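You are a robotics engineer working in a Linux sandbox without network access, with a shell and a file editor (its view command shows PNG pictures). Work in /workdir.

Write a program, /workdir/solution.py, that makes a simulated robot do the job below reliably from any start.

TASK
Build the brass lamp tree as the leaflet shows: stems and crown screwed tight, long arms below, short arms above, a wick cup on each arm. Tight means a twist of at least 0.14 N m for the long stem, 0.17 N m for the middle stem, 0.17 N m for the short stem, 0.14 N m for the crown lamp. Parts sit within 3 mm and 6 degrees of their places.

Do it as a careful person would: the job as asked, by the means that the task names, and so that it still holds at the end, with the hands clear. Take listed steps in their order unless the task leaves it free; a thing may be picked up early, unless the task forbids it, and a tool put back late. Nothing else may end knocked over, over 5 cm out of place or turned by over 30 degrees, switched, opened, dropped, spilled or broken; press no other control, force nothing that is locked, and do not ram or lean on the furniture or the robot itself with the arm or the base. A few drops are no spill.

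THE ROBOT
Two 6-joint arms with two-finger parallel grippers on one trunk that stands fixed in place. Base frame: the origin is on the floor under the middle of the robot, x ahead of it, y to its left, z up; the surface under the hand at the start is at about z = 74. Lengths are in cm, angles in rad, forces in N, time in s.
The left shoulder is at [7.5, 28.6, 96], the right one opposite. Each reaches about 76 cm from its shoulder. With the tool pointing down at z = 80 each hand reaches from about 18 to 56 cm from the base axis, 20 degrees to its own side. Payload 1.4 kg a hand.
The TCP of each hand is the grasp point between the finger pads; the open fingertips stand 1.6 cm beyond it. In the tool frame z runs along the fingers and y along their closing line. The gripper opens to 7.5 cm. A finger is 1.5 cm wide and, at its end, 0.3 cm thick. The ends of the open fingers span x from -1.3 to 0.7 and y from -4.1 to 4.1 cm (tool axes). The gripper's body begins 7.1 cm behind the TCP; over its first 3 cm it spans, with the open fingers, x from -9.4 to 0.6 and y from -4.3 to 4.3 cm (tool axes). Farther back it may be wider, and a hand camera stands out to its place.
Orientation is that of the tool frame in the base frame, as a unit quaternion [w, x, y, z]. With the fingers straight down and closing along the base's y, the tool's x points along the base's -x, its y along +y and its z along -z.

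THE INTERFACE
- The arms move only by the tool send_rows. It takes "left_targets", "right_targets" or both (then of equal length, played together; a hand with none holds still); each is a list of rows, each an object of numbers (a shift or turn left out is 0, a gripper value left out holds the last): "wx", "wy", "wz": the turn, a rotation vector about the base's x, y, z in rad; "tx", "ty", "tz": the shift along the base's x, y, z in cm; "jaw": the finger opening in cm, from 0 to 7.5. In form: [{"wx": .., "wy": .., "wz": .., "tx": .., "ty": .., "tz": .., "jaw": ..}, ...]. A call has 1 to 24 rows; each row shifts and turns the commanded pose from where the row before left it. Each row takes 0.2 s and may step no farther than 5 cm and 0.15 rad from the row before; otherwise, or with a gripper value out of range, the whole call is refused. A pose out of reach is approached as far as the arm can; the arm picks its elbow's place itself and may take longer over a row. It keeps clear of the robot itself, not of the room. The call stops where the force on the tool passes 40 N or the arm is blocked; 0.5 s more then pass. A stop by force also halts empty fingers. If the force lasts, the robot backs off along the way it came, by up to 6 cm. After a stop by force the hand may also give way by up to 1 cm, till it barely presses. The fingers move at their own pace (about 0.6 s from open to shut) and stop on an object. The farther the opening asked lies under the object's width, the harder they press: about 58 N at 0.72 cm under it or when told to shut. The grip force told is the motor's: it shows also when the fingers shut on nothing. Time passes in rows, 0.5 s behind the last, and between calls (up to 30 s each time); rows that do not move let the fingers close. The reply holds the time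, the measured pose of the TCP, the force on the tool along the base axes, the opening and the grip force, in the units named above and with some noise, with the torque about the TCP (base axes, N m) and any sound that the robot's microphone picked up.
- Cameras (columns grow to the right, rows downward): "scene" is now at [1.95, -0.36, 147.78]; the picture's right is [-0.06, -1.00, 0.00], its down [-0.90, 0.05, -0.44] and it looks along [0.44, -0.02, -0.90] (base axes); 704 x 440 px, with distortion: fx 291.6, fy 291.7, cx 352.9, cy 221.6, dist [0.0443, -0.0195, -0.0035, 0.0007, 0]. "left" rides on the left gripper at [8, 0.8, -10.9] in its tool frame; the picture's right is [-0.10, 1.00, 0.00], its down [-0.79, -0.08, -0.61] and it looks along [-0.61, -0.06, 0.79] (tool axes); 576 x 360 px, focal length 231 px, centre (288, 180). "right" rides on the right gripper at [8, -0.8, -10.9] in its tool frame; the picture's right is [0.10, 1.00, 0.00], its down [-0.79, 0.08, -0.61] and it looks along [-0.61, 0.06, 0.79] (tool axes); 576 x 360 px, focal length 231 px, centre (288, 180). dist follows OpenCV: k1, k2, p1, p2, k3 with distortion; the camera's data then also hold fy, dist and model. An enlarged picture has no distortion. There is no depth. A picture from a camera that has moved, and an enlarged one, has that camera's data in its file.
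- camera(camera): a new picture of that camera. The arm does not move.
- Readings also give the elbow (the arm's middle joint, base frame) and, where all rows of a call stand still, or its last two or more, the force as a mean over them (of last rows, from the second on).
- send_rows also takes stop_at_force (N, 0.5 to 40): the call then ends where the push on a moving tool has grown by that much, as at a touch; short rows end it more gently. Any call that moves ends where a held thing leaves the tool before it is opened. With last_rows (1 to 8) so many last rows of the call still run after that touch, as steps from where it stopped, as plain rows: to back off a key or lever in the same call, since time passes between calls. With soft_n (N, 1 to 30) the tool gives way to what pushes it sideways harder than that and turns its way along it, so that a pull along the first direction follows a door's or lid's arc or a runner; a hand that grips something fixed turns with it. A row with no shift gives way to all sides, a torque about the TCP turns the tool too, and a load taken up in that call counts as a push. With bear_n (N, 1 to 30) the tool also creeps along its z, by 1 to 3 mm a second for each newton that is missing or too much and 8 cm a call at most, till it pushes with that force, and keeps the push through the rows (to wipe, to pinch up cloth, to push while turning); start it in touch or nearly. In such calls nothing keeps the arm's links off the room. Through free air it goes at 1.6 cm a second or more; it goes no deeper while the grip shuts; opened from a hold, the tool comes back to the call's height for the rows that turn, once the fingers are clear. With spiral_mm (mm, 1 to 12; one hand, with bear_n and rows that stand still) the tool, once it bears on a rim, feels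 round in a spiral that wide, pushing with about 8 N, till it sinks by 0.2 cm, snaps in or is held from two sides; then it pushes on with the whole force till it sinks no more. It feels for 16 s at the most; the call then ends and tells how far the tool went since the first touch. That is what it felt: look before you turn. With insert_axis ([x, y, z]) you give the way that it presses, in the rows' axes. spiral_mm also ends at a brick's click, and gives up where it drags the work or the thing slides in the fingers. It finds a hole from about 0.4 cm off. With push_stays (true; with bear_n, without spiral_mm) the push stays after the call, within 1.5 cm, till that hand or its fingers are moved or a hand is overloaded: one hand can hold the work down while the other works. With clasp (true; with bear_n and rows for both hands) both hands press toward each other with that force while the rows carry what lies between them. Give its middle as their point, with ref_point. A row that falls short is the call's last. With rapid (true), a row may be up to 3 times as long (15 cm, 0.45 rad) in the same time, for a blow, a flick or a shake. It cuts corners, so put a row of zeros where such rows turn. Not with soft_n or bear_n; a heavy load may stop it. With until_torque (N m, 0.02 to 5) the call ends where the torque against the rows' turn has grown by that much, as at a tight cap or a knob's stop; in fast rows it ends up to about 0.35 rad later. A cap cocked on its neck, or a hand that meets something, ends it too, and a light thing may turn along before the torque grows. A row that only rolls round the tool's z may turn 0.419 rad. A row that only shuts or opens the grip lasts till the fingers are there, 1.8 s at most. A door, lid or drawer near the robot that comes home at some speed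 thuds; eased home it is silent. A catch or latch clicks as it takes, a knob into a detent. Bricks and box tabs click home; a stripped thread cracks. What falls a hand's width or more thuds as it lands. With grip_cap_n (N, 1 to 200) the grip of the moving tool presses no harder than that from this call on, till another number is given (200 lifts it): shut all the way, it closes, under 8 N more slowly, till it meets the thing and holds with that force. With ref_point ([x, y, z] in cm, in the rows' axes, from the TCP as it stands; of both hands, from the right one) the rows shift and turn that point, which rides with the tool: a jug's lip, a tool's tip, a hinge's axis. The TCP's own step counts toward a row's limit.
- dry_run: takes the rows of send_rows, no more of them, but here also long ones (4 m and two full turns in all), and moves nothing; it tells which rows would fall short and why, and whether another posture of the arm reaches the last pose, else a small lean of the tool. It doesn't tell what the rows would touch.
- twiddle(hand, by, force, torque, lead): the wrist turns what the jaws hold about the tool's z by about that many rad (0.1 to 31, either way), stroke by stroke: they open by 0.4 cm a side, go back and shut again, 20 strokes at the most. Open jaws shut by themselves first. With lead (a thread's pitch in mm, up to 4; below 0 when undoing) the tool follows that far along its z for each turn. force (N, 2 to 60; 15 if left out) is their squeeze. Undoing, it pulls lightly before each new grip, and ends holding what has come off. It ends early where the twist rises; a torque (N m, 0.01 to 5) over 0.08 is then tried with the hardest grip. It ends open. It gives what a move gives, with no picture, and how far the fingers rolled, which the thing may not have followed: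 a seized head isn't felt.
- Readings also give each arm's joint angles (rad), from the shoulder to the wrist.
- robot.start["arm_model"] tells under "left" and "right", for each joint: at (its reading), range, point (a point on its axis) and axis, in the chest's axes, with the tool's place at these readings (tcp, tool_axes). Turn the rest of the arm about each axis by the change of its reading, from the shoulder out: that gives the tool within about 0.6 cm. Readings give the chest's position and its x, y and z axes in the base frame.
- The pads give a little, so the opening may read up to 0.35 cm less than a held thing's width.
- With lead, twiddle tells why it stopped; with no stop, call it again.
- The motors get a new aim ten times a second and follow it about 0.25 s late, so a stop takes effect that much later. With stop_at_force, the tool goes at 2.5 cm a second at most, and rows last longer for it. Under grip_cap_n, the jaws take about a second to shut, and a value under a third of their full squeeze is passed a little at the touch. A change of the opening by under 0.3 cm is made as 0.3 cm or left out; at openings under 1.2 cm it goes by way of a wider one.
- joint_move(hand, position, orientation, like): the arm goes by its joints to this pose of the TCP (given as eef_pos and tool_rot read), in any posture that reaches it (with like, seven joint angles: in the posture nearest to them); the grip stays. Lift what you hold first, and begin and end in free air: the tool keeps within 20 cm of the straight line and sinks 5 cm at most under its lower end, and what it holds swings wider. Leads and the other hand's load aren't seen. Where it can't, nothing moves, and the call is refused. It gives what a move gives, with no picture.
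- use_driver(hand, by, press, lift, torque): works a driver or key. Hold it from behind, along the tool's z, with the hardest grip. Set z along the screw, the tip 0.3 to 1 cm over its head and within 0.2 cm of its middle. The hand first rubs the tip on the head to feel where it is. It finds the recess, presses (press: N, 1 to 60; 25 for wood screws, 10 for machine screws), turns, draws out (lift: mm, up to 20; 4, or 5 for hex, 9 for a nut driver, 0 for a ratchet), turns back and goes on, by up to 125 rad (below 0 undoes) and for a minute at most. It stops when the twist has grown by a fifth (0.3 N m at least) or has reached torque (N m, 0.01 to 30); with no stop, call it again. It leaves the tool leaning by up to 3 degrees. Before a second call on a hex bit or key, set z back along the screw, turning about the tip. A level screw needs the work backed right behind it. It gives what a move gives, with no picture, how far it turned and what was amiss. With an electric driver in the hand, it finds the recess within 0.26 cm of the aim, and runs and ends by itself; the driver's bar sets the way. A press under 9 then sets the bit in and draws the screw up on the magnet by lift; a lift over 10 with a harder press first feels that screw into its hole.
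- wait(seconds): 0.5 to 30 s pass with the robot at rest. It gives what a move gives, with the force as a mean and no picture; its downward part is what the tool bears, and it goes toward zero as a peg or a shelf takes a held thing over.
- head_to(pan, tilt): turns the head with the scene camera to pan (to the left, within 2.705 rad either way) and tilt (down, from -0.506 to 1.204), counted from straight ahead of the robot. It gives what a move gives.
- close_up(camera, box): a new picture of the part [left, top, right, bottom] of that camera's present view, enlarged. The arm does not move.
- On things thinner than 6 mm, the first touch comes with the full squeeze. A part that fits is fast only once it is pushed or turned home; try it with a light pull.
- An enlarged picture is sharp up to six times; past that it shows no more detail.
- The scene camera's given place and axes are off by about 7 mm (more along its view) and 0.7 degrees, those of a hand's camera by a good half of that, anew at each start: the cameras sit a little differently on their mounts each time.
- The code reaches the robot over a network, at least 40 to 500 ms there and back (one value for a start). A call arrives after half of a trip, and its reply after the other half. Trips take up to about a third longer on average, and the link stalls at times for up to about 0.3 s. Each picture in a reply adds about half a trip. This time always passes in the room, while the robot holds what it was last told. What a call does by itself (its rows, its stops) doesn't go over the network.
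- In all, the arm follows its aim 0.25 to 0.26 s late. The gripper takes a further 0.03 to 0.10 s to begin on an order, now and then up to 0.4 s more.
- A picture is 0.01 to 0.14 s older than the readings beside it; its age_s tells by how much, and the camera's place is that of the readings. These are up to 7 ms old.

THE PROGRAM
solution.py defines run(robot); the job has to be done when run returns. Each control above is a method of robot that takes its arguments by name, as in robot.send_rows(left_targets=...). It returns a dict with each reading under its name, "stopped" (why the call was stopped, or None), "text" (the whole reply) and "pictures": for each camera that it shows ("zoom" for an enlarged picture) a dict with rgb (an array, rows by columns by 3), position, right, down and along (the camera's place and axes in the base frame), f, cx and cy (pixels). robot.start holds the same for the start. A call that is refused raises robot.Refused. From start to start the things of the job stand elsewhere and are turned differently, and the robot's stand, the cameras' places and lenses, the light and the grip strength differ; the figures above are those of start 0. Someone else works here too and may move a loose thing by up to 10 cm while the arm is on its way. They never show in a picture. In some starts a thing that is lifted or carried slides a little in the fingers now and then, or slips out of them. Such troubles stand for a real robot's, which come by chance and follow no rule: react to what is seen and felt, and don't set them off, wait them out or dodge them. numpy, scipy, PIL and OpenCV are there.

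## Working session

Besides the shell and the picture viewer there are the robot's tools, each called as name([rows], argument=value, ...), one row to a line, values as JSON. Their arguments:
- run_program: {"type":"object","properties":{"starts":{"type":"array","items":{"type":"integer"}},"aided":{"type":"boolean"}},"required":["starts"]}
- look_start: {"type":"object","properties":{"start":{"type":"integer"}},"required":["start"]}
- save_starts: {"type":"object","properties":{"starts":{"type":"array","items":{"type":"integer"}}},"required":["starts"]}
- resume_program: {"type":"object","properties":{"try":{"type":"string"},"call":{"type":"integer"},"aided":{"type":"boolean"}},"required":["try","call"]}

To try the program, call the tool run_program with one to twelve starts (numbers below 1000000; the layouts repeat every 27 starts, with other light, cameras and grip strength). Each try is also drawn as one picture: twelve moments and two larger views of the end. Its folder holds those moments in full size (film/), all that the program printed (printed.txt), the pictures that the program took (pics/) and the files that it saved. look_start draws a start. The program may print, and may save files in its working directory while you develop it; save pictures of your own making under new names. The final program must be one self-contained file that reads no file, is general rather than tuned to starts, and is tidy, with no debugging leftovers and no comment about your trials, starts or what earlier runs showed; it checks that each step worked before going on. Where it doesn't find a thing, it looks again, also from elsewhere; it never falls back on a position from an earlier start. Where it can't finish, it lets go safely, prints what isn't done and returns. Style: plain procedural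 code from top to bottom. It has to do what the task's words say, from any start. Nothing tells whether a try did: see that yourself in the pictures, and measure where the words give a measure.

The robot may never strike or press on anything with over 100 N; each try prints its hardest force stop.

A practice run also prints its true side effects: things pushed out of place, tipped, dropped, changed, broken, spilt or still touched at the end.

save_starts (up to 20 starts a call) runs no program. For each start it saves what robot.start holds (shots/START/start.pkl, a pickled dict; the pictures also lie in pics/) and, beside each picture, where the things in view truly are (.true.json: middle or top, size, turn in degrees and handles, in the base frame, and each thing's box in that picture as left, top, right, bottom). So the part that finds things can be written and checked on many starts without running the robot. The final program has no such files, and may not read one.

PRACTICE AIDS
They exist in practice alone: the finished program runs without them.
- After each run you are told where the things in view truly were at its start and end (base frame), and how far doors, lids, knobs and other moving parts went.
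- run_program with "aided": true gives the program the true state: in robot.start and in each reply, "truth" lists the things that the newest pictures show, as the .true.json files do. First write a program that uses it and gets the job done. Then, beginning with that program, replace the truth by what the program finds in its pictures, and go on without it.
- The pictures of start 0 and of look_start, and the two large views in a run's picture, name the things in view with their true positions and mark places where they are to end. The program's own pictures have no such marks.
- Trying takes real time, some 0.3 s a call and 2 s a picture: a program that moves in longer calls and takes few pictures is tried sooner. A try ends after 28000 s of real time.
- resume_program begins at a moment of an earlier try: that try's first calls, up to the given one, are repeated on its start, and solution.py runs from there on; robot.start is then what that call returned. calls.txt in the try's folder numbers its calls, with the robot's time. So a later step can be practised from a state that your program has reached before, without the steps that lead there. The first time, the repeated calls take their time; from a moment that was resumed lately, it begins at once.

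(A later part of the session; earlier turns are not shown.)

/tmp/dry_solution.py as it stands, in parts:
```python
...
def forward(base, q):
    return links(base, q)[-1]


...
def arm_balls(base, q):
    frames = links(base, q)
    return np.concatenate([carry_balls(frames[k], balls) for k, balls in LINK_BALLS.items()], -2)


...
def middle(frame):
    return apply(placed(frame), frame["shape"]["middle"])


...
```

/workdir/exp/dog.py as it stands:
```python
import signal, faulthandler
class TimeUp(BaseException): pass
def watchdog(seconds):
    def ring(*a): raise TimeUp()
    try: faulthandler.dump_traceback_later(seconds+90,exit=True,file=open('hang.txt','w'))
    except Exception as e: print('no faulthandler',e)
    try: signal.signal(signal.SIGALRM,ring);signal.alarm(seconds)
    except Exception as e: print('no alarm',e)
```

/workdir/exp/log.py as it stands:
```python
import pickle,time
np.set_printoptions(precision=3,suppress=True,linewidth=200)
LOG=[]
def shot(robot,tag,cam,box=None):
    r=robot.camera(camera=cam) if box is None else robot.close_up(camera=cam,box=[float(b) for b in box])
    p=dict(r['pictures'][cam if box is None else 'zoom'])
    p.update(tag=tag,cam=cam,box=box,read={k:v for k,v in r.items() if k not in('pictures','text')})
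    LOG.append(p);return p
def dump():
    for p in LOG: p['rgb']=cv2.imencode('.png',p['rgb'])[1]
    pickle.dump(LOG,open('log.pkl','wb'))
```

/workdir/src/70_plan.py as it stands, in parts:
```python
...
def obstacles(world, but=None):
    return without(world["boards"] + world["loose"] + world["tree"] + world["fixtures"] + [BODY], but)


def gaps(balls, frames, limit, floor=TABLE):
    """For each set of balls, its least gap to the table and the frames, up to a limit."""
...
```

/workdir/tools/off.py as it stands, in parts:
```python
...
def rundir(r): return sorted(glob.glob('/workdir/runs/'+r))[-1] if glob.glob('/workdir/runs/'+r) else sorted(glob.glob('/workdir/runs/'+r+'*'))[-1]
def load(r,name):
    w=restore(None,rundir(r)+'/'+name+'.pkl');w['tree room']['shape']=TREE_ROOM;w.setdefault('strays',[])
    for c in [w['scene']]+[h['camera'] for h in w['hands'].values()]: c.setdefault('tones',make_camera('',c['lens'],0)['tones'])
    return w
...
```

```bash
cd /workdir && cat src/35_arms.py src/70_plan.py
```

```text
# ---------------------------------------------------------------- the robot's arms
# Joints: base turn, shoulder, elbow, wrist pitch, wrist yaw, roll.

LOWEST = np.array([-2.5, -1.536, 0.30, -1.536, -1.536, -2.059])
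HIGHEST = np.array([2.5, 2.06, 3.054, 1.536, 1.536, 2.059])
UPPER_ARM, FOREARM, FOREARM_BEND, WRIST = 26.4, 25.224, 0.2402, 7.4
WRIST_TO_TCP = np.array([4.4, 0, 16.63])
JOINT_AXES = np.array([(0, 0, 1), (0, 1, 0), (0, 1, 0), (0, 1, 0), (-1, 0, 0), (0, 0, 1)], float)
SHOULDERS = {side: shift(6, 30 * sign, 96) for side, sign in SIDE.items()}
WIDE_OPEN = 7.5


def links(base, q):
    """The frames of the six joints and of the tool."""
    q = np.asarray(q, float)
    frames = [base @ turn(2, q[..., 0])]
    for step in (shift(2, 0, 0) @ turn(1, q[..., 1]), shift(0, 0, UPPER_ARM) @ turn(1, q[..., 2] - FOREARM_BEND),
                 shift(0, 0, FOREARM) @ turn(1, q[..., 3] + FOREARM_BEND), shift(0, 0, WRIST) @ turn(0, -q[..., 4]),
                 turn(2, q[..., 5]), shift(*WRIST_TO_TCP)):
        frames.append(frames[-1] @ step)
    return frames


def forward(base, q):
    return links(base, q)[-1]


def joints_for(base, T):
    """Joint angles for a tool pose; out of reach, the elbow's angle falls below its range."""
    T = inverse(base) @ T
    wrist = T[..., :3, 3] - T[..., :3, :3] @ WRIST_TO_TCP
    azimuth = np.arctan2(wrist[..., 1], wrist[..., 0])
    R = turn(2, -azimuth) @ T
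    pitch = np.arctan2(R[..., 0, 2], R[..., 2, 2]) % (2 * np.pi)
    out, up = norm(wrist[..., :2]) - 2 - WRIST * np.sin(pitch), wrist[..., 2] - WRIST * np.cos(pitch)
    cosine = (out ** 2 + up ** 2 - UPPER_ARM ** 2 - FOREARM ** 2) / (2 * UPPER_ARM * FOREARM)
    bend = np.arccos(np.clip(cosine, -1, 1)) - np.maximum(cosine - 1, 0)
    shoulder = np.arctan2(out, up) - np.arctan2(FOREARM * np.sin(bend), UPPER_ARM + FOREARM * np.cos(bend))
    return np.stack([azimuth, shoulder, bend + FOREARM_BEND, pitch - shoulder - bend - FOREARM_BEND,
                     np.arcsin(np.clip(R[..., 1, 2], -1, 1)), np.arctan2(R[..., 1, 0], R[..., 1, 1])], -1)


def jacobian(base, q):
    frames = links(base, q)
    axes = [frame[..., :3, :3] @ axis for frame, axis in zip(frames, JOINT_AXES)]
    return np.stack([np.concatenate([np.cross(axis, (frames[-1] - frame)[..., :3, 3]), axis], -1)
                     for frame, axis in zip(frames, axes)], -1)


def finger_balls():
    """Balls (x, y, z, radius) that fill a shut finger on the tool's +y side."""
    balls = []
    for z in (1.45, 1.1, 0.7, 0.25, -0.3, -0.95, -1.7, -2.6, -3.7, -5.0, -6.4):
        radius = np.interp(z, (-5, -2.9, -1.35, 1.5), (1.05, 0.62, 0.34, 0.15))
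        back = np.interp(z, (-5, -4, -3, 0.12, 1.55), (-9.4, -6.3, -4.6, -1.85, -0.65))
        xs = np.linspace(back + radius, 0.68 - radius, int((0.68 - back) / (2 * radius + 0.08)) + 1)
        balls += [(x, radius, z, radius) for x in xs]
    return np.array(balls)


FINGER_BALLS = finger_balls()
PALM_BALLS = np.array([(x, y, -8.3, 1.4) for x in np.linspace(-8.2, -0.7, 5) for y in np.linspace(-3.1, 3.1, 4)]
                      + [(-4.4, 0, z, 3.1) for z in (-10.5, -13)] + [(-4.4, 0, -16.6, 3.8)]
                      + [(x, 0, -11.8, 1.1) for x in np.arange(-0.5, 7, 1.4)] + [(7.7, y, -12.5, 2.05) for y in (-0.7, 0.7)])
OUTMOST = np.vstack([FINGER_BALLS[:4], PALM_BALLS[[0, 3, 16, 19, 22, -2, -1]]])
LINK_BALLS = {1: np.array([(0, 0, z, 4.8) for z in np.arange(2, 28, 4.0)]),
              2: np.array([(-5.8 * (1 - z / FOREARM), 0, z, 4.3) for z in np.arange(1, 26, 3.0)]),
              3: np.array([(0, 0, 3.7, 3.9), (-3.8, 0, 3.5, 3.4), (-4, 0, WRIST, 3.5), (-7, 0, WRIST, 3.5)])}
FINGER_EDGE = np.array([(-4.5, 0.16, -2.99), (-1.79, 0, 0.12), (-0.66, 0.01, 1.46), (-0.49, 0.01, 1.57),
                        (0.48, 0.01, 1.55), (0.59, 0.24, 1.48), (0.69, 0.67, -1.35), (0.76, 1.24, -2.93),
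                        (0.78, 2.1, -5.04)])


def gripper_balls(jaw):
    finger = FINGER_BALLS + np.asarray(jaw)[..., None, None] * [0, 0.5, 0, 0]
    palm = np.broadcast_to(PALM_BALLS, np.shape(jaw) + PALM_BALLS.shape)
    return np.concatenate([finger, finger * [1, -1, 1, 1], palm], -2)


def carry_balls(T, balls):
    centres = apply(T, balls[..., :3])
    return np.concatenate([centres, np.broadcast_to(balls[..., 3:], centres.shape[:-1] + (1,))], -1)


def arm_balls(base, q):
    frames = links(base, q)
    return np.concatenate([carry_balls(frames[k], balls) for k, balls in LINK_BALLS.items()], -2)


def ball_shape(balls):
    centre = balls[:, :3].mean(0)
    return {"solids": [], "balls": balls, "middle": centre, "radius": np.max(norm(balls[:, :3] - centre) + balls[:, 3]),
            "box": np.array([(balls[:, :3] - balls[:, 3:]).min(0), (balls[:, :3] + balls[:, 3:]).max(0)])}


def finger_outlines():
    """The edges of the open fingers that stand out against the room in their own camera."""
    rows = []
    for mirror in ((1, 1, 1), (1, -1, 1)):
        line = (FINGER_EDGE + [0, WIDE_OPEN / 2, 0]) * mirror
        rows += [edge_rows(a + fractions(norm(b - a), 0.15)[:, None] * (b - a), unit(b - a), UP, -UP)
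                 for a, b in zip(line, line[1:])]
    return {"solids": [], "edges": np.vstack(rows), "middle": np.zeros(3), "radius": 8}


def camera_mount(side):
    along, right = unit([-0.609, -0.0595 * SIDE[side], 0.791]), unit([-0.0972 * SIDE[side], 0.9953, 0])
    down = unit(np.cross(along, right))
    return pose(np.c_[np.cross(down, along), down, along], (8.0, 0.78 * SIDE[side], -10.93))


# ---------------------------------------------------------------- planning grasps and paths
# A grasp is the tool's pose in a thing's frame. Costs count a further pick and set-down as 1.

STAND_OFF, STROKE_STEP, CARE = 3.8, 0.05, 5
BODY = {"T": np.eye(4), "shape": make_shape([block((-10, 13), (-48, 48), (60, 88), 20), block((13, 18.2), (-48, 48), (60, 89.2), 20),
                                             block((-10, 7), (-10, 10), (60, 160), 20)])}
HOLDS = {"long stem": {6.17: 0.05, 3.2: 0, 8.2: 0.7}, "middle stem": {5.17: 0.05, 2.85: 0, 7.2: 0.7},
         "short stem": {3.37: 0, 4.3: 0.7}, "four-slot hub": {1.2: 0}, "three-slot hub": {1.2: 0},
         "crown": {2.8: 0, 0.24: 0.8}, "cup": {2.59: 0, 0.12: 0.8}, "foot": {3.75: 0}}
ARM_HOLDS = {"long arm": ((0.7, 0.95), (1.3, 1.15), (1.9, 1.2), (2.6, 1.0), (3.5, 0.45)),
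             "short arm": ((0.6, 1.0), (1.2, 1.28), (1.7, 1.1), (2.3, 0.6))}


def grasps_round(holds, shallowest):
    """Poses of the tool that have these holds somewhere on the pads, mostly near the tips."""
    deeper = np.maximum(RANDOM.uniform(-0.3, 0.8, len(holds)), 0)
    return holds @ shift(RANDOM.uniform(-0.3, 0.3, len(holds)) + 0.4 * deeper, 0, deeper - shallowest)


def sound_grasps(shape, grasps, reach, costs, slack=0.3, thinnest=0.45):
    """Centres grasps on what lies within reach between the pads; nothing wider by slack may lie at their edges.

    The two pads should touch right opposite each other, and well within their faces.
    """
    x, y, z = np.moveaxis(apply(inverse(grasps), surface(shape)).astype(np.float32), -1, 0)
    inside = np.minimum(np.minimum(0.62 - x, 1.55 - z), 0.76 * (x + 1.9 - 0.85 * z))
    heights = np.array([np.where((inside > 0.22) & (abs(y) < reach), side * y, -9) for side in (1, -1)])
    one, two = heights.max(2)
    touched = heights > heights.max(2, keepdims=True) - 0.03
    patches = np.stack([(touched * c).sum(2) / touched.sum(2) for c in (x, z)], -1)
    skew = norm(patches[0] - patches[1]) / np.maximum(one + two, 0.4)
    costs = costs + 3 * np.maximum(skew - 0.05, 0) + 1.5 * np.maximum(0.42 - (touched * inside).max(2).min(0), 0)
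    beyond = np.maximum(y - one[:, None], -y - two[:, None])
    grazed = np.any((inside > -0.15) & (beyond > slack) & (beyond < 1.4), 1)
    sound = ~grazed & (one + two > thinnest) & (one + two < 5.9) & (z.min(1) > -6.3) & (skew < 0.6)
    return (grasps @ shift(0, (one - two) / 2, 0))[sound], (one + two)[sound], costs[sound]


def pin_grasps(kind, count):
    """Slanting grasps of an arm's pin with just a corner of the pads, so that they will do while it lies flat."""
    flips, leans = RANDOM.choice((-1, 1), (2, count)), RANDOM.uniform(0.6, 1.2, count)
    corner = shift(flips[0] * RANDOM.uniform(0.38, 0.5, count), 0, RANDOM.uniform(1.5, 2, count))
    return (shift(ARM_REACH[kind], 0, 0) @ turn(2, flips[1] * np.pi / 2) @ corner @ turn(1, np.pi - flips[0] * leans)
            @ shift(0.55 * flips[0], 0, -1.52))


def edge_grasps(kind, count):
    """Grasps that come at an arm's face and close on its edges."""
    spots, sides = np.split(RANDOM.choice(SHAPES[kind]["solids"][0]["edges"], count)[:, :6], 2, 1)
    along = RANDOM.normal(0, 0.15, count) + np.pi * np.arange(count) - np.arctan2(sides[:, 2], sides[:, 0])
    return grasps_round(pose(at=spots * [1, 0, 1]) @ turn(1, along) @ turn(0, RANDOM.choice((-1, 1), count) * np.pi / 2)
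                        @ turn(1, RANDOM.normal(0, 0.35, count)), 1.5)


def grasps_of(kind):
    """Many grasps of a kind, their widths and costs. An arm is held by its faces, or else by its pin, disc or edges."""
    shape, count = SHAPES[kind], 400
    if "grasps" not in shape:
        all_round, flips = turn(1, np.linspace(0, 2 * np.pi, count)), turn(2, np.pi * np.arange(count))
        families = [(grasps_round(shift(x, 0, z) @ flips @ all_round, 1.2), 0.3, 0.15 * max(x - 2.5, 0))
                    for x, z in ARM_HOLDS.get(kind, ())]
        for _ in range(3 * (kind in ARM_HOLDS)):
            disc = shift(ARM_REACH[kind], 0, 0.74) @ turn(2, RANDOM.uniform(0, 7, count)) @ turn(1, RANDOM.uniform(1.9, 4.4, count))
            families += [(pin_grasps(kind, count), 0.4, 0.65)] + [(grasps_round(disc, out), 0.85, 0.55, 0.13, 1.4) for out in (1.1, 1.2)]
            families += [(edge_grasps(kind, count), reach, 0.6, 0.13) for reach in (1.1, 1.2, 1.7, 9)]
        for z, cost in list(HOLDS.get(kind, {}).items()) * 3:
            radius, askew = norm(skin(shape)[abs(skin(shape)[:, 2] - z) < 0.3, :2]).max(), RANDOM.uniform(-0.7, 0.7, count)
            from_below = np.maximum(all_round[:, 2, 2], 0) * (z < 0.5)
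            families.append((grasps_round(shift(0, 0, z) @ all_round, 1.2), radius + 0.1, cost + from_below))
            if kind != "foot" and z > 0.5:
                families.append((grasps_round(shift(0, 0, z) @ turn(0, askew) @ all_round, 1.2), radius + 0.5,
                                 cost + 0.1 + abs(askew), 0.3 if "stem" in kind else 0.05, 1.6 * radius))
        shape["grasps"] = [np.concatenate(column) for column in zip(*(sound_grasps(shape, *f) for f in families))]
    return shape["grasps"]


def grasps_for(thing, count=2500):
    """Some grasps of a thing as it lies, their widths and costs. The fingers had best close along a level line."""
    chosen = RANDOM.integers(len(grasps_of(thing["kind"])[0]), size=count)
    grasps, widths, costs = (column[chosen] for column in grasps_of(thing["kind"]))
    if thing["kind"] in ARM_HOLDS:
        return grasps, widths, costs
    spins = turn(2, np.arange(0, 2 * np.pi, 0.01))
    spins = RANDOM.choice(spins[abs((placed(thing) @ spins)[:, 2, 1]) < RANDOM.uniform(0.2, 0.6, len(spins))], count)
    return spins @ grasps, widths, costs


def obstacles(world, but=None):
    return without(world["boards"] + world["loose"] + world["tree"] + world["fixtures"] + [BODY], but)


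def gaps(balls, frames, limit, floor=TABLE):
    """For each set of balls, its least gap to the table and the frames, up to a limit."""
    centres, radii = balls[..., :3].reshape(-1, 3), 1.1 * balls[..., 3].ravel()
    bottoms = centres[:, 2] - radii
    gap = np.minimum(bottoms - floor, limit)
    for frame in frames:
        T, box = placed(frame), frame["shape"]["box"]
        centre, half = apply(T, box.mean(0)), abs(T[:3, :3]) @ (box[1] - box[0]) / 2 + limit
        i = np.flatnonzero(bottoms < centre[2] + half[2])
        for axis in (1, 0):
            i = i[abs(centres[i, axis] - centre[axis]) < half[axis] + radii[i]]
        if len(i):
            gap[i] = np.minimum(gap[i], shape_distance(frame["shape"], apply(inverse(T), centres[i])) - radii[i])
    return gap.reshape(balls.shape[:-1]).min(-1)


def skin_balls(shape):
    return np.insert(skin(shape)[::len(skin(shape)) // 50 + 1], 3, 0.1, 1)


def body_balls(hand, q, jaw):
    return np.concatenate([carry_balls(forward(hand["base"], q), gripper_balls(jaw)), arm_balls(hand["base"], q)], -2)


def backed_off(T, by):
    """The pose of open fingers that have left a tool pose: upward, as far as they can without going sideways."""
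    slant = T[..., 2:3, 1]
    return moved(T, by * unit(UP - slant * T[..., :3, 1] - 0.3 * abs(slant) * T[..., :3, 2]))


def reach_costs(hand, T):
    """How awkward it is for the arm to come down to each tool pose; infinite if it can't."""
    q = joints_for(hand["base"], T)
    above_table = np.all(T[:, 2, :3] @ OUTMOST[:, :3].T + T[:, 2, 3:] > TABLE + 1.1 * OUTMOST[:, 3], 1)
    room = joint_room(hand, q) * above_table
    i = np.flatnonzero(room > 0.04)
    for above in (moved(T[i], STAND_OFF * UP), backed_off(T[i], STAND_OFF)):
        room[i] = np.minimum(room[i], joint_room(hand, joints_for(hand["base"], above)))
    cost = 2 * np.maximum(0.2 - room, 0) + np.interp(q[:, 2], (0.3, 0.62, 1, 1.3), (10, 2.2, 0.05, 0)) + 0.2 * (1 + T[:, 2, 2])
    return np.where(room > 0.04, cost + 0.6 * np.maximum(abs(T[:, 2, 1]) - 0.15, 0), np.inf)


def tightness(gap):
    return np.where(gap > 0, 0.1 / (abs(gap) + 0.11) - 0.09, np.inf)


def work_costs(hand, T, widths, frames, costs, enough=60):
    """Adds to costs what it takes to grip or let go at each tool pose, the likeliest first, until enough will do."""
    costs = costs + reach_costs(hand, T)
    order = np.argsort(costs + RANDOM.uniform(0, 0.15, len(T)))[:min(np.isfinite(costs).sum(), 3000)]
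    result = np.full(len(T), np.inf)
    for first in range(0, len(order), 150):
        i = order[first:first + 150]
        gap = np.full(len(i), 1.0)
        for back, up in STAND_OFF * np.array([(0, 0), (0.5, 0), (1, 0), (0, 1)]):
            q = joints_for(hand["base"], moved(backed_off(T[i], back), up * UP))
            gap = np.minimum(gap, gaps(body_balls(hand, q, opening_for(widths[i])), frames, 1.0, TABLE - 0.25))
            i, gap = i[gap > 0], gap[gap > 0]
            if not len(i):
                break
        result[i] = costs[i] + tightness(gap)
        if np.isfinite(result).sum() >= enough:
            break
    return result


def opening_for(width):
    return np.minimum(width + 1.3, WIDE_OPEN)


def roomy_opening(world, hand, T, width):
    """The opening for a width at a tool pose, made wider where the fingers have room."""
    jaws, q = opening_for(width + np.array([1.6, 0.8, 0])), joints_for(hand["base"], np.array([T, backed_off(T, 2)]))
    gap = np.array([[gaps(body_balls(hand, q, jaw), obstacles(world), 0.7, floor).min() for floor in (0, TABLE)] for jaw in jaws])
    return jaws[np.argmax(np.all(gap > gap[-1] - 0.05, 1))]


def is_screened(world, hand, T, thing):
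    """For each tool pose, whether a board stands between the hand's camera and a thing."""
    sights = np.linspace(apply(T, hand["camera"]["T"][None, :3, 3])[:, 0], middle(thing) + 0.3 * UP, 16, axis=1)
    return gaps(np.insert(sights, 3, 0, 2), world["boards"], 1, floor=0) < 0.1


def ways_to_take(world, hand, thing, care, also=()):
    """The grasps by which a hand can take a thing where it lies, their widths and costs.

    A miss could push a far thing out of reach, so it takes all care, and is rather swept nearer than gripped badly.
    The foot is too heavy for an outstretched arm.
    """
    distance, found = norm((middle(thing) - hand["base"][:3, 3])[:2]), []
    if distance > 79:
        return [], [], []
    worst = (5.5 if thing["kind"] == "cup" else 10) + thing["troubles"]
    for count in (3000, 15000) + (40000,) * 5:
        grasps, widths, costs = grasps_for(thing, count)
        T = placed(thing) @ grasps
        costs = (1 + (CARE if distance > 58 else care)) * costs + RANDOM.uniform(0, thing["troubles"], count)
        costs += 0.3 * np.maximum(-T[:, 2, 0], 0) + 0.8 * is_screened(world, hand, backed_off(T, 2.4), thing)
        costs += 0.25 * max(distance - 57.5, 0) ** 2 * (thing["kind"] == "foot")
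        costs = work_costs(hand, T, widths, obstacles(world, thing) + list(also), costs, 300)
        found.append([column[costs < worst] for column in (grasps, widths, costs)])
        if sum(len(f[0]) for f in found) > 15 or count > 3000 and (also or thing["kind"] in ARM_HOLDS):
            break
    return [np.concatenate(column) for column in zip(*found)]


def plan_carry(world, hand, thing, goals, goal_costs=0.0, care=0):
    """The cheapest way for a hand to take a thing to one of the goals; with care, a firm grasp counts for more."""
    frames, (grasps, widths, taking) = obstacles(world, thing), ways_to_take(world, hand, thing, care)
    if not len(grasps) or not len(goals):
        return {"cost": np.inf}
    g, k = np.divmod(RANDOM.permutation(len(grasps) * len(goals))[:20000], len(goals))
    costs = work_costs(hand, goals[k] @ grasps[g], widths[g], frames, taking[g] + np.broadcast_to(goal_costs, len(goals))[k])
    best = np.argmin(costs)
    return {"cost": costs[best], "hand": hand, "thing": thing, "grasp": grasps[g[best]], "width": widths[g[best]],
            "goal": goals[k[best]], "choice": k[best]}


def cheapest(plans):
    return min(plans, key=lambda plan: plan["cost"], default={"cost": np.inf})


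def plan_path(world, hand, goal, caution):
    """A short path of the joints to a goal that keeps clear of everything, the wider the more caution, or None."""
    frames, start = obstacles(world) + [world["hands"][OTHER[hand["side"]]]], hand["q"]
    load = carry_balls(hand["held"]["T"], skin_balls(hand["held"]["shape"])) if hand["held"] else np.zeros((0, 4))

    def gaps_at(q):
        return gaps(np.concatenate([body_balls(hand, q, hand["jaw"]), carry_balls(forward(hand["base"], q), load)], 1), frames, 3)

    def gaps_needed(q):
        from_ends = norm(forward(hand["base"], q)[:, None, :3, 3] - T[:, :3, 3])
        return np.minimum((end_gaps + 0.2 * caution * from_ends).min(1), 0.6 + 2 * caution)

    ends = np.array([start, goal])
    T, end_gaps = forward(hand["base"], ends), gaps_at(ends)
    end_gaps = np.minimum(end_gaps, (0.4 + 0.4 * caution) * end_gaps) - 0.1
    count = int(25 / caution)
    offsets = np.vstack([[4 * UP, 10 * UP], RANDOM.normal((0, 0, 4), (6, 6, 4), (count, 3))])
    beside = [joints_for(hand["base"], moved(T, offset)) for offset in offsets]
    raised = [ends - [0, up, -inward, 0, 0, 0] for up, inward in ((0.12, 0), (0.3, 0), (0.5, 0.2), (0.7, 0.1), (0.2, -0.4))]
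    mixed = np.clip(RANDOM.uniform(0, 1, (3 * count, 1)) + RANDOM.normal(0, 0.25, (3 * count, 6)), 0, 1)
    mixed = start + mixed * (goal - start) + RANDOM.normal(0, 0.12, mixed.shape)
    mixed -= RANDOM.uniform(0, 1, mixed.shape) ** 2 * [0, 0.8, 0.3, 0, 0, 0]
    nodes = np.vstack([*beside, *raised, mixed])
    over_table = forward(hand["base"], nodes)[:, 0, 3] > world["table"][:, 0].min() + 3
    nodes = nodes[(joint_room(hand, nodes) > 0.02) & (over_table | (hand["held"] is None) | (caution < 1))]
    nodes = np.vstack([ends, nodes[gaps_at(nodes) > gaps_needed(nodes) + 0.2]])
    lengths = cdist(nodes * [2, 2, 1.5, 1, 1, 0.7], nodes * [2, 2, 1.5, 1, 1, 0.7]) + 0.25
    checked = set()
    for _ in range(8 * count):
        before, route = dijkstra(lengths, indices=0, return_predecessors=True)[1], [1]
        if before[1] < 0:
            return None
        while route[0]:
            route.insert(0, before[route[0]])
        for a, b in [edge for edge in zip(route, route[1:]) if edge not in checked]:
            q = np.linspace(nodes[a], nodes[b], int(abs(nodes[b] - nodes[a]).max() / 0.04) + 3)
            if np.any(gaps_at(q) < gaps_needed(q)):
                lengths[a, b] = lengths[b, a] = 0
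                lengths[:, [a, b]] *= 1.1
                break
            checked.add((a, b))
        else:
            return list(nodes[route[1:]])
    return None


def rests_of(kind):
    return [turn(1, pitch) @ turn(0, roll) for roll, pitch in np.radians(RESTS[kind])]


def free_spots(world, frames, room):
    """Points of the table, at random, that lie well within its edge and so far from the frames."""
    spots = np.c_[RANDOM.uniform((20, -54), (60, 52), (3000, 2)), np.full(3000, TABLE + 1)]
    edge = np.array([cv2.pointPolygonTest(world["table"], spot[:2].tolist(), True) for spot in spots])
    gap = np.min([shape_distance(f["shape"], apply(inverse(placed(f)), spots)) for f in frames], 0)
    return spots[(gap > room) & (edge > 6.8)]


def spare_places(world, thing, attitude):
    """Poses on the table, well away from the tree's site, in which a thing could be set down in that attitude."""
    shape, frames = thing["shape"], obstacles(world, thing) + world["strays"]
    spots = free_spots(world, frames, 3.5)
    x, y, _ = spots[norm(spots[:, :2] - world["site"]) > 16][:400].T
    check(len(x), "no room on the table for the " + thing["kind"])
    offset = np.r_[apply(attitude, shape["middle"])[:2], apply(attitude, skin(shape))[:, 2].min()]
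    places = shift(x, y, TABLE) @ turn(2, RANDOM.uniform(0, 2 * np.pi, len(x))) @ moved(attitude, -offset)
    gap = gaps(carry_balls(places, skin_balls(shape)), frames, 2.2, floor=0)
    return places[gap > gap.max() - 0.1]


def plan_move(world, thing, grasps, widths, costs, also=()):
    """The best set-down of a thing that the builder is to take next by one of these grasps, at these costs.

    A cup that lies upside down is tilted until it will tip onto its side.
    """
    builder, goals, later = world["builder"], [], []
    for rest in rests_of(thing["kind"]) + [turn(1, 1.75)] * int(thing["T"][2, 2] < -0.9):
        places = spare_places(world, thing, rest)
        k, g = RANDOM.integers(len(places), size=20000), RANDOM.integers(len(grasps), size=20000)
        taking = work_costs(builder, places[k] @ grasps[g], widths[g], obstacles(world, thing) + list(also), costs[g], 600)
        goals.append(places)
        later.append(RANDOM.uniform(6, 7, len(places)) - 2 * places[:, 2, 2])
        np.minimum.at(later[-1], k, taking)
    goals = np.vstack(goals)
    later = 1 + np.concatenate(later) + np.interp(norm((goals - builder["base"])[:, :2, 3]), (18, 38, 54, 64), (0.4, 0, 0.3, 3))
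    later += 30 * oddness(dict(thing, T=goals))
    return cheapest(plan_carry(world, hand, thing, goals, later) for hand in world["hands"].values())


def nearest_hand(world, point):
    return min(world["hands"].values(), key=lambda hand: norm(hand["base"][:3, 3] - point))


def shoved(thing, balls, ways):
    """How far each set of balls, going its way, would shove a thing over the table."""
    slides, probes = np.zeros_like(ways), 0.2 * turn(2, np.arange(20) * np.pi / 10)[:, :, 0]
    for gone in np.linspace(0, 1, 50):
        now = balls + np.insert(gone * ways - slides, 3, 0, 1)[:, None]
        touching = gaps(now, [thing], 0.1, floor=0) < 0
        if touching.any():
            slides[touching] += probes[np.argmax(gaps(now[touching, None] - probes[:, None], [thing], 0.3, floor=0), 1), :3]
    return slides


def plan_sweep(world, hand, thing):
    """A tool pose with the fingertips beside a thing, and the shift that sweeps it nearer or out from behind the rack."""
    count, frames, points, out = 200000, obstacles(world, thing), points_of(thing), middle(thing) - hand["base"][:3, 3]
    ways = 8 * turn(2, RANDOM.normal(np.arctan2(-out[1], -out[0]), 1.1, count))[:, :3, 0]
    tips = RANDOM.normal(RANDOM.choice(points, count), (0.4, 0.4, 0)) - RANDOM.uniform(0.06, 0.3, (count, 1)) * ways
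    tips[:, 2] = points[:, 2].min() + RANDOM.uniform(0.1, 0.6, count) * np.ptp(points[:, 2])
    T = (pose(at=tips) @ turn(2, RANDOM.normal(np.arctan2(out[1], out[0]), 0.4, count))
         @ turn(1, RANDOM.normal(2.3, 0.35, count)) @ turn(2, RANDOM.uniform(-2, 2, count)) @ shift(0, 0, -1.5))
    fingers = gripper_balls(opening_for(0))
    fingers = fingers[fingers[:, 2] > -3]
    able = np.flatnonzero(np.isfinite(reach_costs(hand, T) + reach_costs(hand, moved(T, ways))))[:30000]
    able = able[gaps(carry_balls(T[able], fingers), frames + [thing], 0.2) > 0.05][:3000]
    costs = work_costs(hand, T[able], np.zeros(len(able)), frames + [thing], 0, 3000)
    T, ways, costs = (column[np.isfinite(costs)] for column in (T[able], ways[able], costs))
    check(len(T), "no finger reaches the " + thing["kind"])
    slides = shoved(thing, carry_balls(moved(T, 0.15 * UP), fingers), ways)
    for gone in (0.3, 0.6, 1):
        room = gaps(carry_balls(pose(at=gone * slides) @ thing["T"], skin_balls(thing["shape"])), frames, 3, floor=0)
        costs = work_costs(hand, moved(T, gone * ways), np.zeros(len(T)), frames, np.where(room > -0.25, costs - 0.2 * room, np.inf), 3000)
    ends = (out + slides) * [1, 1, 0]
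    costs = costs / (1 + thing["troubles"]) + np.maximum(norm(ends), 55) + 0.3 * norm(ways - slides) + 5 * (norm(slides) < 2)
    for rack in (board for board in world["boards"] if board["kind"] == "rack"):
        centre = (middle(rack) - hand["base"][:3, 3]) * [1, 1, 0]
        costs += 0.6 * np.maximum(18 - norm(np.cross(unit(ends), centre)), 0) * (norm(centre) < norm(out[:2]) < norm(centre) + 12)
    check(costs.min() < np.inf, "the " + thing["kind"] + " can't be swept free")
    say('  sweep', len(able), len(T), np.isfinite(costs).sum(), 'gain %.1f' % (norm(out[:2]) - norm((out + slides)[np.argmin(costs), :2])), slides[np.argmin(costs)].round(1))  # DEV
    return T[np.argmin(costs)], ways[np.argmin(costs)]


def plan_stroke(hand, part):
    """The longest run of tool poses by which a hand, from above, can turn a part clockwise."""
    grip = apply(placed(part), (0, 0, next(iter(HOLDS[part["kind"]]))))
    x, y, _ = grip - hand["base"][:3, 3]
    angles, best = np.arctan2(y, x) + np.arange(2.3, -2.3, -STROKE_STEP), []
    for lean in (0, 0.1, 0.2, 0.3):
        T = shift(*grip) @ turn(2, angles) @ turn(1, np.pi - lean) @ shift(0, 0, -0.4)
        able = joint_room(hand, joints_for(hand["base"], moved(T, 0.5 * UP))) > 0.07
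        run = max(np.split(np.arange(len(T)), np.flatnonzero(~able)), key=len)[1:]
        best = T[run] if len(run) > len(best) + 4 else best
    check(len(best) > 20, "the hand can't turn the " + part["kind"])
    return best
```

```bash
cd /workdir && cat tools/off.py && cat tools/vv.py && ls runs/037_start94 | head -30 && ls runs/037_start94/pics | awk -F_ '$1>=1500 && $1<=1590' | tr '\n' ' '
```

```text
# offline helpers: exec(open('tools/off.py').read())
import pickle,sys,os,time,json,glob
os.makedirs('/tmp/dry',exist_ok=True);os.chdir('/tmp/dry')
exec(compile(''.join(open(f).read() for f in sorted(glob.glob('/workdir/src/[0-9]*.py'))+['/workdir/exp/dog.py','/workdir/exp/log.py','/workdir/exp/dbg.py']),'all','exec'))
sys.path.insert(0,'/workdir/tools');from plot import grid
OUT=sys.stdout
def rundir(r): return sorted(glob.glob('/workdir/runs/'+r))[-1] if glob.glob('/workdir/runs/'+r) else sorted(glob.glob('/workdir/runs/'+r+'*'))[-1]
def load(r,name):
    w=restore(None,rundir(r)+'/'+name+'.pkl');w['tree room']['shape']=TREE_ROOM;w.setdefault('strays',[])
    for c in [w['scene']]+[h['camera'] for h in w['hands'].values()]: c.setdefault('tones',make_camera('',c['lens'],0)['tones'])
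    return w
def pic(r,n):
    calls=[int(l.split()[0]) for l in open(rundir(r)+'/calls.txt') if l.split()[-1] in('close_up','camera')];fs=sorted(glob.glob(rundir(r)+'/pics/*.png'),key=lambda f:int(os.path.basename(f).split('_')[0]))
    f=fs[calls.index(n)-len(calls)];p=json.load(open(f[:-3]+'json'));p['rgb']=cv2.imread(f)[...,::-1].copy();return p
def hand_at(w,r,side,n,jaw=None):
    m=[m for m in pickle.load(open(rundir(r)+'/moves.pkl','rb')) if m['side']==side and m['n']<=n][-1];h=w['hands'][side]
    h['q']=m['q'];h['T']=forward(h['base'],h['q']);h['jaw']=jaw or h['jaw']
    h['shape']=ball_shape(np.vstack([gripper_balls(h['jaw']),carry_balls(inverse(h['T']),arm_balls(h['base'],h['q']))]));return h
# python tools/vv.py cols width RUN:n,n,a-b ...   (first snap of each call; n+ for the last)
import os,sys,glob,cv2
sys.path.insert(0,'/workdir/tools');from plot import grid
ims=[];W=int(sys.argv[2])
for a in sys.argv[3:]:
    r,ns=a.split(':');d=sorted(glob.glob('/workdir/runs/'+r.replace('_','_start')))[-1]
    for s in ns.split(','):
        k=-1 if s[-1]=='+' else 0;t=[int(x) for x in s.strip('+').split('-')]
        for n in range(t[0],t[-1]+1):
            f=sorted(glob.glob(d+'/v%04d_*'%n),key=os.path.getmtime)
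            if f: ims.append(cv2.resize(cv2.imread(f[k]),(W,W*5//8),interpolation=cv2.INTER_AREA))
grid(ims,min(int(sys.argv[1]),len(ims)),'/workdir/pics/m.png')
calls.txt
film
film.png
hang.txt
k1004.pkl
k1009.pkl
k1017.pkl
k1022.pkl
k1029.pkl
k103.pkl
k1032.pkl
k1041.pkl
k1046.pkl
k1051.pkl
k1059.pkl
k106.pkl
k1061.pkl
k1066.pkl
k1072.pkl
k1077.pkl
k1082.pkl
k1087.pkl
k1091.pkl
k1128.pkl
k113.pkl
k1135.pkl
k1137.pkl
k1147.pkl
k1150.pkl
k1156.pkl
1501_zoom.json 1501_zoom.png 1506_zoom.json 1506_zoom.png 1507_zoom.json 1507_zoom.png 1508_zoom.json 1508_zoom.png 1511_zoom.json 1511_zoom.png 1512_zoom.json 1512_zoom.png 1513_zoom.json 1513_zoom.png 1515_zoom.json 1515_zoom.png 1516_zoom.json 1516_zoom.png 1517_zoom.json 1517_zoom.png 1521_zoom.json 1521_zoom.png 1522_zoom.json 1522_zoom.png 1523_zoom.json 1523_zoom.png 1526_zoom.json 1526_zoom.png 1527_zoom.json 1527_zoom.png 1528_zoom.json 1528_zoom.png 1529_zoom.json 1529_zoom.png 1534_zoom.json 1534_zoom.png 1536_zoom.json 1536_zoom.png 1542_zoom.json 1542_zoom.png 1548_zoom.json 1548_zoom.png 1549_zoom.json 1549_zoom.png 1550_zoom.json 1550_zoom.png 1554_zoom.json 1554_zoom.png 1555_zoom.json 1555_zoom.png 1556_zoom.json 1556_zoom.png 1559_zoom.json 1559_zoom.png 1560_zoom.json 1560_zoom.png 1561_zoom.json 1561_zoom.png 1564_zoom.json 1564_zoom.png 1565_zoom.json 1565_zoom.png 1566_zoom.json 1566_zoom.png 1569_zoom.json 1569_zoom.png 1570_zoom.json 1570_zoom.png 1571_zoom.json 1571_zoom.png 1572_zoom.json 1572_zoom.png 1576_zoom.json 1576_zoom.png 1578_zoom.json 1578_zoom.png 
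```

```bash
cd /workdir && cat > /tmp/a.py <<'E'
exec(open('/workdir/tools/off.py').read())
r='037_start94'
w=load(r,'t1512')
ms=[m for m in pickle.load(open(rundir(r)+'/moves.pkl','rb')) if m['side']=='right' and (1500<=m['n']<=1514 or 1561<=m['n']<=1590)]
h=w['hands']['right']
print(ms[0].keys(), w['site'])
for m in ms:
    q=m['q']
    b=arm_balls(h['base'],q)
    gs={f.get('kind','?')+str(i):round(float(gaps(b,[f],9,floor=0)),1) for i,f in enumerate(obstacles(w))}
    gs={k:v for k,v in gs.items() if v<3}
    print(m['n'],q.round(2),forward(h['base'],q)[:3,3].round(1),gs, 'table %.1f'%gaps(b,[],9))
for f in w['boards']+w['fixtures']: print(f.get('kind'),middle(f).round(1),f['shape']['box'].round(1).tolist())
E
timeout 100 python /tmp/a.py; grep -n "^\[15\(09\|1[0-2]\|7[0-9]\|8[0-5]\) " runs/037_start94/log.txt | cut -c1-250
```

```text
dict_keys(['side', 'q0', 'prev', 'goal', 'q', 'lag', 'pace', 'free', 'held', 'n']) [ 34.687 -41.652]
1504 [-0.06  1.29  0.9  -0.06 -0.16  0.65] [ 74.5 -34.8  78.9] {'cup21': 1.7, 'cup22': 2.1, '?24': 2.6} table 9.0
1507 [-0.07  1.34  0.79 -0.01 -0.15  0.65] [ 75.3 -35.9  78.9] {'crown16': 2.7, 'cup21': 1.2, 'cup22': 1.1, '?24': 2.3} table 9.0
1509 [-0.06  1.4   0.65  0.04 -0.15  0.67] [ 76.7 -35.   80.1] {'short arm13': 2.8, 'crown16': 1.6, 'cup21': 1.3, 'cup22': 0.7, '?24': 2.0} table 9.0
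1510 [-0.06  1.4   0.69  0.04 -0.16  0.66] [ 75.9 -35.2  78.4] {'short arm13': 2.7, 'crown16': 1.5, 'cup21': 0.9, 'cup22': 0.7, '?24': 2.0} table 9.0
1511 [-0.06  1.4   0.69  0.02 -0.16  0.66] [ 76.2 -35.2  78.6] {'short arm13': 2.7, 'crown16': 1.5, 'cup21': 0.8, 'cup22': 0.7, '?24': 2.0} table 9.0
1563 [-0.06  1.31  0.8   0.01 -0.17  0.57] [ 75.2 -35.4  80.1] {'cup21': 2.1, 'cup22': 1.8, '?24': 2.5} table 9.0
1566 [-0.05  1.39  0.71  0.03 -0.19  0.59] [ 75.5 -34.9  78. ] {'crown16': 2.0, 'cup21': 1.2, 'cup22': 1.0, '?24': 2.0} table 9.0
1567 [-0.05  1.39  0.7   0.03 -0.19  0.58] [ 75.7 -35.3  78.3] {'short arm13': 2.9, 'crown16': 1.9, 'cup21': 1.1, 'cup22': 0.9, '?24': 2.0} table 9.0
1569 [-0.05  1.41  0.65  0.04 -0.18  0.58] [ 76.4 -35.2  79.1] {'short arm13': 2.7, 'crown16': 1.5, 'cup21': 1.1, 'cup22': 0.8, '?24': 1.9} table 9.0
1570 [-0.04  1.42  0.65  0.04 -0.19  0.58] [ 76.2 -34.8  78.2] {'short arm13': 2.7, 'crown16': 1.5, 'cup21': 0.9, 'cup22': 0.8, '?24': 1.9} table 9.0
1571 [-0.04  1.43  0.64  0.04 -0.19  0.58] [ 76.2 -34.8  78. ] {'short arm13': 2.6, 'crown16': 1.4, 'cup21': 0.8, 'cup22': 0.8, '?24': 1.8} table 9.0
1572 [-0.05  1.43  0.64  0.04 -0.19  0.58] [ 76.1 -34.8  77.9] {'short arm13': 2.6, 'short arm14': 2.9, 'crown16': 1.4, 'cup21': 0.7, 'cup22': 0.7, '?24': 1.8} table 9.0
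1573 [-0.05  1.44  0.64  0.04 -0.19  0.58] [ 76.1 -34.8  77.7] {'short arm13': 2.6, 'short arm14': 2.8, 'crown16': 1.4, 'cup21': 0.7, 'cup22': 0.7, '?24': 1.8} table 9.0
1574 [-0.05  1.44  0.64  0.04 -0.19  0.58] [ 76.1 -34.9  77.6] {'short arm13': 2.5, 'short arm14': 2.8, 'crown16': 1.3, 'cup21': 0.6, 'cup22': 0.7, '?24': 1.8} table 9.0
1575 [-0.05  1.44  0.62  0.07 -0.19  0.58] [ 76.2 -35.   78.1] {'short arm13': 2.5, 'short arm14': 2.9, 'crown16': 1.3, 'cup21': 0.8, 'cup22': 0.6, '?24': 1.8} table 9.0
1576 [-0.03  1.52  0.54  0.07 -0.2   0.59] [ 76.5 -34.   76.2] {'short arm13': 2.2, 'short arm14': 2.2, 'crown16': 2.5, 'cup17': 2.5, 'cup21': 0.2, 'cup22': 0.7, '?24': 1.4} table 9.0
1577 [-0.06  1.52  0.51  0.1  -0.2   0.59] [ 76.5 -35.7  76.8] {'three-slot hub7': 2.5, 'short stem8': 2.9, 'short arm13': 1.7, 'short arm14': 1.7, 'crown16': 2.0, 'cup17': 2.4, 'cup21': -0.3, 'cup22': 0.1, '?24': 1.3} table 9.0
1578 [-0.04  1.52  0.51  0.1  -0.2   0.59] [ 76.4 -34.8  76.5] {'three-slot hub7': 2.7, 'short arm13': 1.9, 'short arm14': 1.9, 'crown16': 2.3, 'cup17': 2.4, 'cup21': -0.0, 'cup22': 0.3, '?24': 1.3} table 9.0
1579 [-0.04  1.52  0.51  0.1  -0.2   0.59] [ 76.4 -34.9  76.3] {'three-slot hub7': 2.7, 'short arm13': 1.9, 'short arm14': 1.9, 'crown16': 2.2, 'cup17': 2.4, 'cup21': -0.1, 'cup22': 0.3, '?24': 1.3} table 9.0
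1581 [-0.05  1.46  0.56  0.17 -0.19  0.59] [ 75.4 -34.9  77.3] {'short arm13': 2.3, 'short arm14': 2.8, 'crown16': 1.5, 'cup21': 0.7, 'cup22': 0.6, '?24': 1.7} table 9.0
1582 [-0.05  1.42  0.56  0.14 -0.2   0.59] [ 76.5 -35.1  80.4] {'short arm13': 2.7, 'crown16': 1.4, 'cup21': 1.5, 'cup22': 0.7, '?24': 1.9} table 9.0
1590 [-0.34  0.78  1.54  0.46 -0.03 -1.65] [ 51.5 -52.4  80.6] {'crown16': 2.7} table 9.0
rack [ 54.3 -27.   75.6] [[-4.5, -14.0, 0.0], [4.5, 14.0, 3.2]]
peg board [57.6 24.4 75. ] [[-3.0, -8.5, 0.0], [3.0, 8.5, 2.0]]
None [83.6  1.  89. ] [[0.0, -20.8, 0.0], [20.0, 20.8, 30.0]]
1325:[1512 2522s] STOPPED send_rows stopped in row 3 (right hand): the arm was blocked (forearm on something outside); the commanded pose is now the measured one
1326:[1512 2522s] TROUBLE the right arm was stopped: stopped in row 3 (right hand): the arm was blocked (forearm on something outside); the commanded pose is now the measured one
1327:[1512 2522s] SAVED t1512
1357:[1575 2609s]   home 7 [ 3.2  1.2 -9.6] -> [-1.7 -2.1 -7.4] [ 3.  7. -4.]
1358:[1579 2616s]   home 3 [-2.1 -9.5  0.5] -> [-0.2  0.3 -0.6] [ 2. -3.  2.]
1359:[1580 2617s]   jaw 1.93
1360:[1582 2621s]   home 1 [ 9.2 -0.2 25.5] -> [-1.6  2.5 -6.1] [-0. 14.  3.]
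1361:[1583 2621s]   thing cup 1 0.57 first 0.16 n 26 [-3.3  1.   1.4] [-383.  132.   19.]
1362:[1583 2621s] INSERT cup lean 24
1363:[1585 2629s] TROUBLE the right arm does not follow
1364:[1585 2629s] SAVED t1585
```

View /workdir/runs/037_start94/film.png

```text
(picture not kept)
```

```bash
cd /workdir && grep -n "TREE_ROOM" src/*.py | cut -c1-260; grep "PICK\|TROUBLE\|SITE\|SWEEP\|SET DOWN\|FOOT" runs/037_start94/log.txt | cut -c1-130 | sed -n '1,14p;48,90p'
```

```text
src/85_recover.py:3:TREE_ROOM = turned((11.2, 0), (11.2, 16), (8.5, 16.5), (8.5, 23.2), (3, 23.5), (3, 28.5))
src/85_recover.py:86:    points, others = apply(foot["T"], skin(TREE_ROOM)[::20]), frames_in(world)
src/90_main.py:17:    world["tree room"] = {"T": shift(*world["site"], TABLE), "shape": TREE_ROOM}
[54 90s] SITE right [ 34.7 -41.7] D 31.8 crowd 2.2 cost 10.2
[54 90s] PICK the cup right [ 40.  -39.2  75.5] up 1.00 w 3.90 lean 2 cost 1.05 elbow 1.95
[65 109s] SET DOWN [ 36.7 -12.6  74. ] up 1.00
[75 124s] PICK the foot right [47.7  3.2 76.4] up 1.00 w 2.58 lean 32 cost 0.09 elbow 1.11
[90 150s] SET DOWN [ 34.7 -41.7  74. ] up 1.00
[100 168s] PICK the long stem left [47.8 32.  75.3] up -0.10 w 2.16 lean 41 cost 1.69 elbow 2.29
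[114 189s] SET DOWN [40.3  4.7 74. ] up 1.00
[123 205s] PICK the long stem right [40.5  4.6 78.6] up 1.00 w 2.78 lean 25 cost 0.04 elbow 1.37
[218 403s] FOOT [0.74 0.74] [ 0.7 -0.5 -0.1]
[221 403s] PICK the four-slot hub right [33.   4.1 74.9] up 1.00 w 5.40 lean 0 cost 0.00 elbow 1.30
[267 475s] PICK the middle stem left [36.8 32.7 75.2] up -0.06 w 2.16 lean 33 cost 1.45 elbow 1.50
[279 496s] SET DOWN [34.3  3.2 74. ] up 1.00
[289 513s] PICK the middle stem right [34.5  3.1 78. ] up 1.00 w 2.36 lean 6 cost 0.00 elbow 1.33
[387 721s] FOOT [0.71 0.7 ] [ 2.4  2.4 -0.1]
[1249 2112s] PICK the cup right [41.9 -8.7 75.5] up 1.00 w 3.90 lean 5 cost 0.03 elbow 1.53
[1266 2145s] TROUBLE the right arm was stopped: stopped in row 7 (right hand): the held thing left the tool; the commanded pose is
[1284 2159s] FOOT [0.79 0.79] [-0.5  0.4 -0. ]
[1292 2179s] FOOT [0.77 0.77] [-0.1 -0.1  0. ]
[1314 2210s] PICK the cup right [34.9 -4.7 75.5] up 1.00 w 3.90 lean 3 cost 0.02 elbow 1.76
[1351 2268s] SWEEP cup [ 77.9 -35.   75.5] [-6.7  4.3  0. ] lean 45
[1367 2304s] TROUBLE the cup had to be swept into reach
[1389 2328s] FOOT [0.79 0.79] [0.4 1.2 0. ]
[1397 2348s] FOOT [0.77 0.77] [-0.1 -0.   0. ]
[1419 2378s] PICK the cup right [ 67.6 -12.3  75.5] up 1.00 w 3.90 lean 51 cost 0.44 elbow 1.10
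[1458 2434s] PICK the cup right [39.4 -7.2 75.5] up 0.37 w 3.90 lean 24 cost 0.21 elbow 1.84
[1501 2502s] PICK the cup right [ 77.9 -35.1  75.5] up 0.35 w 3.90 lean 60 cost 3.22 elbow 0.70
[1512 2522s] TROUBLE the right arm was stopped: stopped in row 3 (right hand): the arm was blocked (forearm on something outside);
[1534 2546s] FOOT [0.79 0.79] [ 0.7  1.  -0. ]
[1541 2563s] FOOT [0.76 0.76] [-0.1  0.1  0. ]
[1561 2589s] PICK the cup right [ 77.9 -35.   75.5] up 0.37 w 3.90 lean 59 cost 4.02 elbow 0.60
[1585 2629s] TROUBLE the right arm does not follow
[1587 2631s] SET DOWN [ 53.3 -52.4  74. ] up 1.00
[1612 2659s] FOOT [0.79 0.79] [-0.2 -0.2  0. ]
[1619 2676s] FOOT [0.76 0.76] [-0.1 -0.   0. ]
[1639 2700s] PICK the cup right [ 53.8 -53.   75.5] up 1.00 w 3.90 lean 33 cost 0.11 elbow 1.13
```

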